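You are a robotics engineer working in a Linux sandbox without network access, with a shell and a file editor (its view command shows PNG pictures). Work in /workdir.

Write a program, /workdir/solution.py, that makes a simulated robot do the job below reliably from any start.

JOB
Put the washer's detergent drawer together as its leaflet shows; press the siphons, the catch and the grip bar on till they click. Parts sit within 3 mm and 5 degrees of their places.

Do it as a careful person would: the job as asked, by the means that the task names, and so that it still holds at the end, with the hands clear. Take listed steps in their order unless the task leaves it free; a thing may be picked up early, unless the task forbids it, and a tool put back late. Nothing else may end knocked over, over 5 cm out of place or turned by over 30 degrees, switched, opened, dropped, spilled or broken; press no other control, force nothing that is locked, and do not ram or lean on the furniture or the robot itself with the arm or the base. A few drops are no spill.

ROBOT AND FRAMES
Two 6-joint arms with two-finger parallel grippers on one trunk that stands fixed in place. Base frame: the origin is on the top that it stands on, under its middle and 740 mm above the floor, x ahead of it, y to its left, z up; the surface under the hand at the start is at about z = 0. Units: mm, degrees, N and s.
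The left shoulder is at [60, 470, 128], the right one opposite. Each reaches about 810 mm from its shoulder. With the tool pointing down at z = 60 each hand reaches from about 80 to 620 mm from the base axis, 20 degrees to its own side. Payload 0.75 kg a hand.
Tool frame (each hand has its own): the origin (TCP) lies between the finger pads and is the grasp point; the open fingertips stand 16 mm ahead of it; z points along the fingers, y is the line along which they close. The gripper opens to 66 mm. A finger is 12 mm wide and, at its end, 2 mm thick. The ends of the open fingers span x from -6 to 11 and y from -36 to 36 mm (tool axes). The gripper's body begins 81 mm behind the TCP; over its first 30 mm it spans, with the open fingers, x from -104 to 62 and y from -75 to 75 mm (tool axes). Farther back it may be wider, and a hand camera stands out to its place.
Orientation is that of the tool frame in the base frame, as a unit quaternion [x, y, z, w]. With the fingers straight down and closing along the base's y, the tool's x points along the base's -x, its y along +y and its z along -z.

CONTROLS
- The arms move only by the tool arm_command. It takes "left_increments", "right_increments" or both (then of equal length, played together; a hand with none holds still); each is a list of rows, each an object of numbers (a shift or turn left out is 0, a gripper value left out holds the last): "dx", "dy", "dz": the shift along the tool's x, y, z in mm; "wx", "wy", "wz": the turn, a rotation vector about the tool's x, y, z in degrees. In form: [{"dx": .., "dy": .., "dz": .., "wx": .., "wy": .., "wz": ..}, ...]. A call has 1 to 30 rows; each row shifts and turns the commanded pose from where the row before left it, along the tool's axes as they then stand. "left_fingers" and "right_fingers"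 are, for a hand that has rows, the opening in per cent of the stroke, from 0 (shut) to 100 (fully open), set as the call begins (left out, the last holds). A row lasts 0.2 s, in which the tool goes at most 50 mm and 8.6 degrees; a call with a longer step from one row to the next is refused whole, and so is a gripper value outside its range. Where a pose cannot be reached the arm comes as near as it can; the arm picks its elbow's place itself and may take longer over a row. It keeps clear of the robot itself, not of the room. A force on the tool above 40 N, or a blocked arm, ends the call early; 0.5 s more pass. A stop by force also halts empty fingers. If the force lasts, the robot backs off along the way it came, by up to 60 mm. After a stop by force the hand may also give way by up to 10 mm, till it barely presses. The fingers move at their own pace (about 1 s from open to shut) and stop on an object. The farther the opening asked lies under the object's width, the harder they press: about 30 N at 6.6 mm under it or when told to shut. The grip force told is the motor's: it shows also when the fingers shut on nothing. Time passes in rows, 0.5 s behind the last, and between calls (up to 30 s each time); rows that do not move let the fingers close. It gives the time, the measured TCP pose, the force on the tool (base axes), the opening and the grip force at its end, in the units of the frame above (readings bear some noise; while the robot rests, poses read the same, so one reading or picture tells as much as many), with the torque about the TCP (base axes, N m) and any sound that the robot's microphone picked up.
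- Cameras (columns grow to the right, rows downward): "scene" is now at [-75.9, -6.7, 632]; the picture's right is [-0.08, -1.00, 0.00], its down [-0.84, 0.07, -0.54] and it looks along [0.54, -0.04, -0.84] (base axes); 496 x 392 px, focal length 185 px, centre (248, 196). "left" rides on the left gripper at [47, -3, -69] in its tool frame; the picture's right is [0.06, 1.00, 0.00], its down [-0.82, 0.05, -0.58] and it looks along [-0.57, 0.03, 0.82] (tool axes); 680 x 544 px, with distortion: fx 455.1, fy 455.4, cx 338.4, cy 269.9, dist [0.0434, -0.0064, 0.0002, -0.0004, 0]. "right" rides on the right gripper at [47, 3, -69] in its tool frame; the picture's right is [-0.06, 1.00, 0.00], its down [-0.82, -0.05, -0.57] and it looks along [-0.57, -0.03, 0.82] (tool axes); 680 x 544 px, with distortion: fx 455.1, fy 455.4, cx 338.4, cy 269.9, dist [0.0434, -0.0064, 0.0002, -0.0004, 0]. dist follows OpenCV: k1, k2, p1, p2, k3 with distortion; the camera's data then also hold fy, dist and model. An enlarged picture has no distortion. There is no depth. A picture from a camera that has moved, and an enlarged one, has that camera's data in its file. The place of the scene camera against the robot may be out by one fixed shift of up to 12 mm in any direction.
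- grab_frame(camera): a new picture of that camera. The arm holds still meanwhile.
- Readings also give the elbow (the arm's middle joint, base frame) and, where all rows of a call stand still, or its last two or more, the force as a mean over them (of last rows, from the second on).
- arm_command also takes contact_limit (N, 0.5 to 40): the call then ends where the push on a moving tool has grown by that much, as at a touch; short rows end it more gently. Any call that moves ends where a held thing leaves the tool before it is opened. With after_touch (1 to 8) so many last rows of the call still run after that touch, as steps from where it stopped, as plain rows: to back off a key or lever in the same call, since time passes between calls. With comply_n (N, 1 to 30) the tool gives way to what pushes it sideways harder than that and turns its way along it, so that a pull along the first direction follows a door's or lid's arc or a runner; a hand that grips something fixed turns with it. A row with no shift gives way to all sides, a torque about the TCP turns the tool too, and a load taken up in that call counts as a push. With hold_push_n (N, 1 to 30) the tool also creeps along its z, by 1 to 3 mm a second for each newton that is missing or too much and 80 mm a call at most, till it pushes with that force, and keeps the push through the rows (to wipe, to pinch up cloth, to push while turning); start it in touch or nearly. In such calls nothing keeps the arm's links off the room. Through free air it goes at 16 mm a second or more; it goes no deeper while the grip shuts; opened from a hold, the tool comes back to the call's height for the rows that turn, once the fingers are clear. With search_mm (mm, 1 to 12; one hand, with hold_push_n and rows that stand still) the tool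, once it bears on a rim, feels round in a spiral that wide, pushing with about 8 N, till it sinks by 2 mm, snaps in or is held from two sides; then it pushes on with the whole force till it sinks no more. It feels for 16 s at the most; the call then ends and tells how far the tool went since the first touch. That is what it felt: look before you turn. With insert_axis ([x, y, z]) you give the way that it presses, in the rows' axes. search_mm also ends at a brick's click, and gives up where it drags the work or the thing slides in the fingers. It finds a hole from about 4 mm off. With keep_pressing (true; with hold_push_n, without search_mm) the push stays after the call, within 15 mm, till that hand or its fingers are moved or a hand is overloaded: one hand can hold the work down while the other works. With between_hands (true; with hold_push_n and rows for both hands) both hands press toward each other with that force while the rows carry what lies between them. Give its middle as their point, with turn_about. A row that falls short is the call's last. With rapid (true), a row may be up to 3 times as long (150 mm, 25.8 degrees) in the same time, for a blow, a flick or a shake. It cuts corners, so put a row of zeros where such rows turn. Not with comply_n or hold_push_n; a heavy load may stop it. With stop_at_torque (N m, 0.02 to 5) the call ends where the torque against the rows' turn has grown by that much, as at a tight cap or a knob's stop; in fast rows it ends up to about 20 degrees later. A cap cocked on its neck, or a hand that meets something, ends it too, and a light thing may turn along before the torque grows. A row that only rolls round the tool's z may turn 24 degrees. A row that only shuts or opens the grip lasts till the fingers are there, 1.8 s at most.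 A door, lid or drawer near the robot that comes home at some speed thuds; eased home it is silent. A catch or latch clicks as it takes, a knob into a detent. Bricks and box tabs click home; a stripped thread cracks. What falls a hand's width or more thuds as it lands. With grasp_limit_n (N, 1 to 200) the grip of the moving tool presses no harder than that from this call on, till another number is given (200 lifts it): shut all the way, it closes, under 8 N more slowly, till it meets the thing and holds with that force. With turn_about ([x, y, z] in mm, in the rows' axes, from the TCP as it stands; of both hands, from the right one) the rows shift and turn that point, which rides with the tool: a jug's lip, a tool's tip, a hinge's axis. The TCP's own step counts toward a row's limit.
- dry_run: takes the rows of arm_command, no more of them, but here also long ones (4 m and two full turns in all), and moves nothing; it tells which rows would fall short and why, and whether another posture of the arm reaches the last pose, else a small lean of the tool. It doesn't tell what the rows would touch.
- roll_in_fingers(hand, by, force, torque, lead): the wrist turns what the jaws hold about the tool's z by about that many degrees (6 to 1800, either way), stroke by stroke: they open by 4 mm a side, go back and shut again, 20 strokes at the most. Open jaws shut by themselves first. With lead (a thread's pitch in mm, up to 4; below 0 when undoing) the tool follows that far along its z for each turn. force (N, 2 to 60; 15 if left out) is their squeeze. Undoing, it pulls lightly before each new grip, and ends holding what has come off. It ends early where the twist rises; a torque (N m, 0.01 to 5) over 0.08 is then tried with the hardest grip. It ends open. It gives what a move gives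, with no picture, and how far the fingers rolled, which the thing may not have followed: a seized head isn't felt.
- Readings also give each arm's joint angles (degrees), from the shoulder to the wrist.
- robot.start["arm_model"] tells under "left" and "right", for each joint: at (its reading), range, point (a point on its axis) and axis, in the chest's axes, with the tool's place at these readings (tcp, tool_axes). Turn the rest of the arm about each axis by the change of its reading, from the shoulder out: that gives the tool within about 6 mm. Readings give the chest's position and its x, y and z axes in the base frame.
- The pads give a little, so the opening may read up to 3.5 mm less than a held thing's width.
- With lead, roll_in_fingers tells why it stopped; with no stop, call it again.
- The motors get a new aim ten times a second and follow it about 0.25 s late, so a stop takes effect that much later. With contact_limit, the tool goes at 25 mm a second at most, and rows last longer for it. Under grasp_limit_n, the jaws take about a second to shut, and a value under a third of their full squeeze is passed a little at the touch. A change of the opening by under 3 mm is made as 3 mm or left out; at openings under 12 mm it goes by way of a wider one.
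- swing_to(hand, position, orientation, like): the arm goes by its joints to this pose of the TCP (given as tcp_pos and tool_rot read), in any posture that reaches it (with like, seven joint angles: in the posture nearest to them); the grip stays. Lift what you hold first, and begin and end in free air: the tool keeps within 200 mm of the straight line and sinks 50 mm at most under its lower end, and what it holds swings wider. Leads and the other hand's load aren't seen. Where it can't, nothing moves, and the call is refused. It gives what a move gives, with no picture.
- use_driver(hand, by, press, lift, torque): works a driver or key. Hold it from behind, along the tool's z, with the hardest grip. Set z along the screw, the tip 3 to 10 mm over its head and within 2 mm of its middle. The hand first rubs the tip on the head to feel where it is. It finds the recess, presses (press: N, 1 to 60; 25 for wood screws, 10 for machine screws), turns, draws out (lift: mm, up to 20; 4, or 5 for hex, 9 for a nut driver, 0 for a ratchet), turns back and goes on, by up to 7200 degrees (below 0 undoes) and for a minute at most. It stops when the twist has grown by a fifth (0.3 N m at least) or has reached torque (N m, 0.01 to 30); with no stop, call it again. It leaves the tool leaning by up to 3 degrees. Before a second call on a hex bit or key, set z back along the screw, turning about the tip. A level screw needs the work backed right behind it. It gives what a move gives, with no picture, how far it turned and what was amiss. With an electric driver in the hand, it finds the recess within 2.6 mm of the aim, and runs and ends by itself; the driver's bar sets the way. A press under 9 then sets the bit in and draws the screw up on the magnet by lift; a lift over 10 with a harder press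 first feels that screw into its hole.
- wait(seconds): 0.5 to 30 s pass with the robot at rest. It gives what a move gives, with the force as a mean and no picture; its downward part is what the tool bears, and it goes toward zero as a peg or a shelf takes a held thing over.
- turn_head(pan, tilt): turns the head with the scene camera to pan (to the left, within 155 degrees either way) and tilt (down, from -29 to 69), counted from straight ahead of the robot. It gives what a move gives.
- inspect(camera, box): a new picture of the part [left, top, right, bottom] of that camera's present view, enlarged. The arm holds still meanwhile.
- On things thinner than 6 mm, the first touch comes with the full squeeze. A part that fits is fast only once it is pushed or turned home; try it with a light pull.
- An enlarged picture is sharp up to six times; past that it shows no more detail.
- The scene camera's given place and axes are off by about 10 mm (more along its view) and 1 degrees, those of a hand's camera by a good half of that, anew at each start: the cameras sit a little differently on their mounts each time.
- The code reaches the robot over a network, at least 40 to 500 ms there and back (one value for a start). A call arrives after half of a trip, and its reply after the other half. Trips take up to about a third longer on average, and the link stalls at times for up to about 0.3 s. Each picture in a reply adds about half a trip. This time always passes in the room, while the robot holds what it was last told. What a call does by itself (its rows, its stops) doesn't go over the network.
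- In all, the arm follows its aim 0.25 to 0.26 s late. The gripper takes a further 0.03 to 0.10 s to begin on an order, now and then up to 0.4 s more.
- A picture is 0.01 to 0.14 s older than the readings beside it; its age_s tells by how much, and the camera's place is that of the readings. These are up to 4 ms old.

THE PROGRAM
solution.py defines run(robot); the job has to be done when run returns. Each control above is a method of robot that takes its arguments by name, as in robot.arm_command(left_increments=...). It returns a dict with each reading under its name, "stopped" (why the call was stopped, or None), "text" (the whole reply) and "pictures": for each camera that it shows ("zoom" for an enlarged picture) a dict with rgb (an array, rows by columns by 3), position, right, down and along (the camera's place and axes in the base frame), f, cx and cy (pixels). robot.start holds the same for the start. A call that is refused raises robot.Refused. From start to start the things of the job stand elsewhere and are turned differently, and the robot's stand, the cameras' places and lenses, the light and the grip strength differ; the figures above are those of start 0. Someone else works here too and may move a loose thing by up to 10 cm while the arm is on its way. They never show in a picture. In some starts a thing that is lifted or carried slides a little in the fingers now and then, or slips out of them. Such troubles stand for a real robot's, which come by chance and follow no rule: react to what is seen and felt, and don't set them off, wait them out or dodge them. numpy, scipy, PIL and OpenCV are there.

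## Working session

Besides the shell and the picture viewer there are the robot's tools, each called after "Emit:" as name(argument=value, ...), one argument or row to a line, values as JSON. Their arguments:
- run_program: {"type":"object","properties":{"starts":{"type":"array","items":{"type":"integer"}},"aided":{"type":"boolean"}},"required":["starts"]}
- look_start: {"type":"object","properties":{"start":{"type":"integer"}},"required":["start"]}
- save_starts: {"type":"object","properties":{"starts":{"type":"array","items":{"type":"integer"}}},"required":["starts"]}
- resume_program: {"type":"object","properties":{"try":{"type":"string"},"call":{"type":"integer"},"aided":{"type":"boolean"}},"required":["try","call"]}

Start 0 reads:
time_s: 0.0
left_tcp_pos: [348.3, 66.5, 230.2]
left_tool_rot: [0.0, 1.0, 0.005, -0.004]
left_wrist_force: [-0.2, 0.1, -1.3]
left_moment: [0.0, 0.01, 0.02]
left_finger_gap: 66.0
left_grip_force: 0.0
left_joint angles: [54.5, 31.9, 0.0, 42.9, 0.0, 106.0, 54.4]
left_elbow: [182.0, 299.8, 351.1]
right_tcp_pos: [289.1, -204.2, 310.5]
right_tool_rot: [-0.001, 1.0, -0.003, -0.004]
right_wrist_force: [-0.6, 0.4, 1.0]
right_moment: [-0.05, 0.01, -0.01]
right_finger_gap: 66.0
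right_grip_force: 0.0
right_joint angles: [49.2, 1.1, 0.0, 72.8, 0.1, 106.8, 49.1]
right_elbow: [102.9, -421.0, 426.9]
chest position: [0.1, 0.0, 128.2]
chest axes: [[1.0, 0.0, 0.0], [0.0, 1.0, 0.0], [0.0, 0.0, 1.0]]
head pan, tilt: [-4.6, 57.3]
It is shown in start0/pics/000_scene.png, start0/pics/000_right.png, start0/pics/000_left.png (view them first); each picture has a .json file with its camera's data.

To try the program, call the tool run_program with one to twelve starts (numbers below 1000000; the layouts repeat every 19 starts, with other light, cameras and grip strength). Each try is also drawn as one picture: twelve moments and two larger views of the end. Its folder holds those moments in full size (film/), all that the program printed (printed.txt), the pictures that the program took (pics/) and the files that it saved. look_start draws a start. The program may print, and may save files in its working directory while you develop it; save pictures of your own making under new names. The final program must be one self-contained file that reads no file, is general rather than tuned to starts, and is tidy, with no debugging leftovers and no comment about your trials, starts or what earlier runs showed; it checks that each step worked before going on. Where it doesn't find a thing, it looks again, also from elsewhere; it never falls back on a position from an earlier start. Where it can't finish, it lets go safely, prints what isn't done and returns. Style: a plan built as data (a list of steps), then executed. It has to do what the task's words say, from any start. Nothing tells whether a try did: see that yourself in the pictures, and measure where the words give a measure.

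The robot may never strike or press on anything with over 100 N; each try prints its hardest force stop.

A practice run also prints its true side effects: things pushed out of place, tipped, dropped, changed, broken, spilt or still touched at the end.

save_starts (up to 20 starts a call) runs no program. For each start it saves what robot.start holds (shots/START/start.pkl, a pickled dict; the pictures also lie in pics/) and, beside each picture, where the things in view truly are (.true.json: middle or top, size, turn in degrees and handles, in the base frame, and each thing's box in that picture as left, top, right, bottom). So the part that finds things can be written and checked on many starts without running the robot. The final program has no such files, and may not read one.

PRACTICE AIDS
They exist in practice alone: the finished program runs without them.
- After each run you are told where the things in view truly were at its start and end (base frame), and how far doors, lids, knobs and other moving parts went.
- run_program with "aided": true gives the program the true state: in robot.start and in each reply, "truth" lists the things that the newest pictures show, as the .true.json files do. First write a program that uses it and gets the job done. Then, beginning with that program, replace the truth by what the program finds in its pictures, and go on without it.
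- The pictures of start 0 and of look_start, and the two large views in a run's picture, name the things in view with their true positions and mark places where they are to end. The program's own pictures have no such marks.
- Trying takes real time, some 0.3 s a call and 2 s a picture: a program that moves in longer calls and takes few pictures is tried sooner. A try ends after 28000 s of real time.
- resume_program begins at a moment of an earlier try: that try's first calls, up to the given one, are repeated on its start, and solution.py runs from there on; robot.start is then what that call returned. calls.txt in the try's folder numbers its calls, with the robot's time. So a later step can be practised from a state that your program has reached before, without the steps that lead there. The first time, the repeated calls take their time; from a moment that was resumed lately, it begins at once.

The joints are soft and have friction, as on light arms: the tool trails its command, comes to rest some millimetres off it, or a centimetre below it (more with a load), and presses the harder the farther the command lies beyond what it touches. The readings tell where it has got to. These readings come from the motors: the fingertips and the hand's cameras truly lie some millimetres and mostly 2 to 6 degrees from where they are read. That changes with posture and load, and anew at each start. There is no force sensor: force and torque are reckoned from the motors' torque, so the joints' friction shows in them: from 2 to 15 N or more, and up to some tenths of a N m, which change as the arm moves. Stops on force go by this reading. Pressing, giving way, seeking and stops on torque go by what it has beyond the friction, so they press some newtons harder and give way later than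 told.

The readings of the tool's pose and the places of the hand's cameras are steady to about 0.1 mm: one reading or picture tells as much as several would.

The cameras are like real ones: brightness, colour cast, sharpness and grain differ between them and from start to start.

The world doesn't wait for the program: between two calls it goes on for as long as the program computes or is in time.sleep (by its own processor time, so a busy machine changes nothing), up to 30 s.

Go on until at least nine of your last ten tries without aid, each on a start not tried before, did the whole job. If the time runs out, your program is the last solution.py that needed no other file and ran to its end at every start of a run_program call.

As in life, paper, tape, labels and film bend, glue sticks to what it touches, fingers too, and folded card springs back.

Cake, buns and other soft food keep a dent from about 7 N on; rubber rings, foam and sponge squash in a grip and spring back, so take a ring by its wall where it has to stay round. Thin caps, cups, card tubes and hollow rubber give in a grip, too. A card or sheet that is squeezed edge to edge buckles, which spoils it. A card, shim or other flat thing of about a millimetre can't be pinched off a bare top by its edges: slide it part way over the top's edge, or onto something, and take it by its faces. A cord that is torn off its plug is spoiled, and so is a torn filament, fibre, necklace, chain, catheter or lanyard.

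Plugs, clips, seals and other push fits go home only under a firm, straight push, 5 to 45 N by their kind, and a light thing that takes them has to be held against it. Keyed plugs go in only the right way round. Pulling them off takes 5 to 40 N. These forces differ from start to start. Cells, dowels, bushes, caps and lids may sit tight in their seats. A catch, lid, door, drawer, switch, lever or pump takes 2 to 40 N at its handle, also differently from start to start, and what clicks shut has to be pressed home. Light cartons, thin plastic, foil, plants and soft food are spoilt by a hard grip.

```bash
cd /workdir; ls -laR . | head -50; cat start0/pics/*.json; nproc; free -g; python3 -V; pip list 2>/dev/null
```

```text
.:
total 16
drwxr-xr-x  4 agent agent 4096 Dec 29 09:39 .
drwxr-xr-x 22 root  root  4096 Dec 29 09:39 ..
drwxr-xr-x  2 agent agent 4096 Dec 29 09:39 pics
drwxr-xr-x  3 agent agent 4096 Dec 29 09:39 start0

./pics:
total 8
drwxr-xr-x 2 agent agent 4096 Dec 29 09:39 .
drwxr-xr-x 4 agent agent 4096 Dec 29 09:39 ..

./start0:
total 12
drwxr-xr-x 3 agent agent 4096 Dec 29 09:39 .
drwxr-xr-x 4 agent agent 4096 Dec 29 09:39 ..
drwxr-xr-x 2 agent agent 4096 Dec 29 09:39 pics

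./start0/pics:
total 1212
drwxr-xr-x 2 agent agent   4096 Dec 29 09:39 .
drwxr-xr-x 3 agent agent   4096 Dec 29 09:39 ..
-rw-r--r-- 1 agent agent    273 Jan  1  1970 000_left.json
-rw-r--r-- 1 agent agent 528423 Jan  1  1970 000_left.png
-rw-r--r-- 1 agent agent    275 Jan  1  1970 000_right.json
-rw-r--r-- 1 agent agent 422217 Jan  1  1970 000_right.png
-rw-r--r-- 1 agent agent    194 Jan  1  1970 000_scene.json
-rw-r--r-- 1 agent agent 260208 Jan  1  1970 000_scene.png
{"position": [301.6, 62.3, 300.3], "right": [-0.0594, 0.9982, 0.0122], "down": [0.8207, 0.0419, 0.5699], "along": [0.5683, 0.0439, -0.8216], "f": 455.1, "cx": 338.4, "cy": 269.9, "fy": 455.4, "dist": [0.0434, -0.0064, 0.0002, -0.0004, 0], "model": "radial", "age_s": 0.109}{"position": [242.4, -200.4, 380.6], "right": [0.0574, 0.9983, -0.0075], "down": [0.8209, -0.043, 0.5695], "along": [0.5682, -0.0388, -0.822], "f": 455.1, "cx": 338.4, "cy": 269.9, "fy": 455.4, "dist": [0.0434, -0.0064, 0.0002, -0.0004, 0], "model": "radial", "age_s": 0.125}{"position": [-75.9, -6.7, 632.0], "right": [-0.0801, -0.9968, 0.0], "down": [-0.8384, 0.0674, -0.5408], "along": [0.5391, -0.0433, -0.8411], "f": 184.7, "cx": 248.0, "cy": 196.0, "age_s": 0.12}2
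               total        used        free      shared  buff/cache   available
Mem:               3           0           3           0           0           3
Swap:              0           0           0
Python 3.13.15
```

View /workdir/start0/pics/000_scene.png

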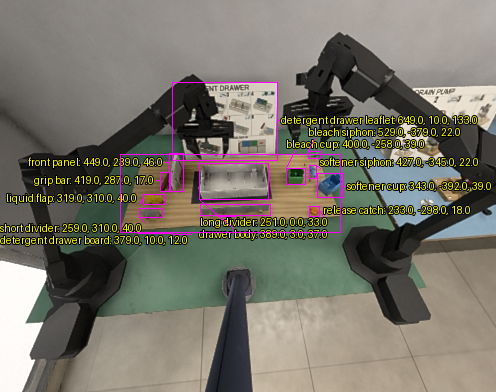

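View /workdir/start0/pics/000_right.png

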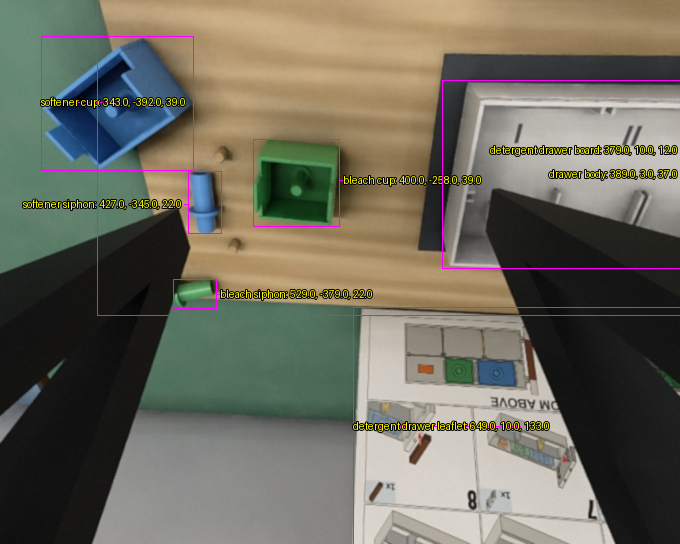

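View /workdir/start0/pics/000_left.png

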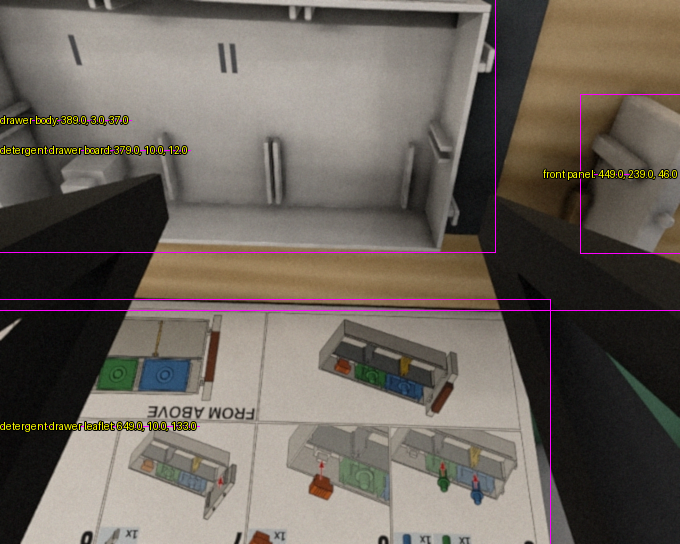

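Emit:
save_starts(
  starts=[0,1,2,3,4,5,6,7,8,9,10,11,12,13,14,15,16,17,18],
)

```text
shots/0: start.pkl, pics/000_scene.true.json, pics/000_right.true.json, pics/000_left.true.json
shots/1: start.pkl, pics/000_scene.true.json, pics/000_right.true.json, pics/000_left.true.json
shots/2: start.pkl, pics/000_scene.true.json, pics/000_right.true.json, pics/000_left.true.json
shots/3: start.pkl, pics/000_scene.true.json, pics/000_right.true.json, pics/000_left.true.json
shots/4: start.pkl, pics/000_scene.true.json, pics/000_right.true.json, pics/000_left.true.json
shots/5: start.pkl, pics/000_scene.true.json, pics/000_right.true.json, pics/000_left.true.json
shots/6: start.pkl, pics/000_scene.true.json, pics/000_right.true.json, pics/000_left.true.json
shots/7: start.pkl, pics/000_scene.true.json, pics/000_right.true.json, pics/000_left.true.json
shots/8: start.pkl, pics/000_scene.true.json, pics/000_right.true.json, pics/000_left.true.json
shots/9: start.pkl, pics/000_scene.true.json, pics/000_right.true.json, pics/000_left.true.json
shots/10: start.pkl, pics/000_scene.true.json, pics/000_right.true.json, pics/000_left.true.json
shots/11: start.pkl, pics/000_scene.true.json, pics/000_right.true.json, pics/000_left.true.json
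shots/12: start.pkl, pics/000_scene.true.json, pics/000_right.true.json, pics/000_left.true.json
shots/13: start.pkl, pics/000_scene.true.json, pics/000_right.true.json, pics/000_left.true.json
shots/14: start.pkl, pics/000_scene.true.json, pics/000_right.true.json, pics/000_left.true.json
shots/15: start.pkl, pics/000_scene.true.json, pics/000_right.true.json, pics/000_left.true.json
shots/16: start.pkl, pics/000_scene.true.json, pics/000_right.true.json, pics/000_left.true.json
shots/17: start.pkl, pics/000_scene.true.json, pics/000_right.true.json, pics/000_left.true.json
shots/18: start.pkl, pics/000_scene.true.json, pics/000_right.true.json, pics/000_left.true.json
```

```bash
cd /workdir; ls -R shots | head -40; cat shots/0/*scene*.true.json shots/0/pics/*scene*.true.json; python3 -c "
import numpy, scipy, cv2, PIL; print(numpy.__version__, scipy.__version__, cv2.__version__, PIL.__version__)"; python3 -c "import matplotlib"; python3 -c "import sklearn"; python3 -c "import torch"; which gcc g++
```

```text
shots:
0
1
10
11
12
13
14
15
16
17
18
2
3
4
5
6
7
8
9

shots/0:
pics
start.pkl

shots/0/pics:
000_left.json
000_left.png
000_left.true.json
000_right.json
000_right.png
000_right.true.json
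000_scene.json
000_scene.png
000_scene.true.json

shots/1:
pics
start.pkl

{"time_s": 0.0, "things": [{"name": "long divider", "centre": [251.0, 0.0, 33.0], "size": [253.0, 9.0, 48.0], "yaw": -90.0, "tilt": 0, "foot_top_z": [9.0, 57.0], "box": [200, 204, 270, 215]}, {"name": "short divider", "centre": [259.0, 310.0, 40.0], "size": [65.0, 3.0, 62.0], "yaw": -90.0, "tilt": 0, "foot_top_z": [9.0, 71.0], "box": [139, 208, 162, 217]}, {"name": "liquid flap", "centre": [319.0, 310.0, 40.0], "size": [65.0, 3.0, 62.0], "yaw": -90.0, "tilt": 0, "foot_top_z": [9.0, 71.0], "box": [143, 194, 165, 204]}, {"name": "softener cup", "centre": [343.0, -392.0, 39.0], "size": [80.0, 54.0, 60.0], "yaw": -58.0, "tilt": 0, "foot_top_z": [9.0, 69.0], "box": [317, 173, 343, 197]}, {"name": "bleach cup", "centre": [400.0, -258.0, 39.0], "size": [60.0, 54.0, 60.0], "yaw": -94.0, "tilt": 0, "foot_top_z": [9.0, 69.0], "box": [286, 168, 305, 184]}, {"name": "front panel", "centre": [449.0, 239.0, 46.0], "size": [21.0, 152.0, 74.0], "yaw": -90.0, "tilt": 0, "foot_top_z": [9.0, 83.0], "box": [169, 153, 183, 191]}, {"name": "softener siphon", "centre": [427.0, -345.0, 22.0], "size": [28.0, 28.0, 53.0], "yaw": -104.0, "tilt": 80, "foot_top_z": [-2.0, 45.0], "box": [309, 165, 316, 178]}, {"name": "bleach siphon", "centre": [529.0, -379.0, 22.0], "size": [28.0, 28.0, 53.0], "yaw": 24.0, "tilt": 80, "foot_top_z": [-2.0, 45.0], "box": [308, 151, 320, 158]}, {"name": "release catch", "centre": [233.0, -298.0, 18.0], "size": [32.0, 18.0, 25.0], "yaw": 58.0, "tilt": 90, "foot_top_z": [9.0, 27.0], "box": [309, 206, 319, 216]}, {"name": "grip bar", "centre": [419.0, 287.0, 17.0], "size": [16.0, 90.0, 15.0], "yaw": -104.0, "tilt": 0, "foot_top_z": [9.0, 24.0], "box": [160, 172, 170, 191]}, {"name": "drawer body",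 "centre": [389.0, 3.0, 37.0], "size": [267.0, 132.0, 52.0], "yaw": -90.0, "tilt": 0, "foot_top_z": [11.0, 63.0], "box": [199, 163, 268, 199]}, {"name": "detergent drawer board", "centre": [379.0, 10.0, 12.0], "size": [820.0, 336.0, 23.0], "yaw": -90.0, "tilt": 0, "foot_top_z": [0.0, 23.0], "box": [120, 154, 340, 232]}, {"name": "detergent drawer leaflet", "centre": [649.0, 10.0, 133.0], "size": [420.0, 193.0, 265.0], "yaw": -90.0, "tilt": 0, "foot_top_z": [0.0, 265.0], "box": [172, 82, 277, 160]}]}2.3.5 1.16.1 4.12.0 12.3.0cat: 'shots/0/*scene*.true.json': No such file or directory
Traceback (most recent call last):
  File "<string>", line 1, in <module>
    import matplotlib
ModuleNotFoundError: No module named 'matplotlib'
Traceback (most recent call last):
  File "<string>", line 1, in <module>
    import sklearn
ModuleNotFoundError: No module named 'sklearn'
Traceback (most recent call last):
  File "<string>", line 1, in <module>
    import torch
ModuleNotFoundError: No module named 'torch'
which: no gcc in (/usr/local/sbin:/usr/local/bin:/usr/sbin:/usr/bin:/sbin:/bin)
which: no g++ in (/usr/local/sbin:/usr/local/bin:/usr/sbin:/usr/bin:/sbin:/bin)
```

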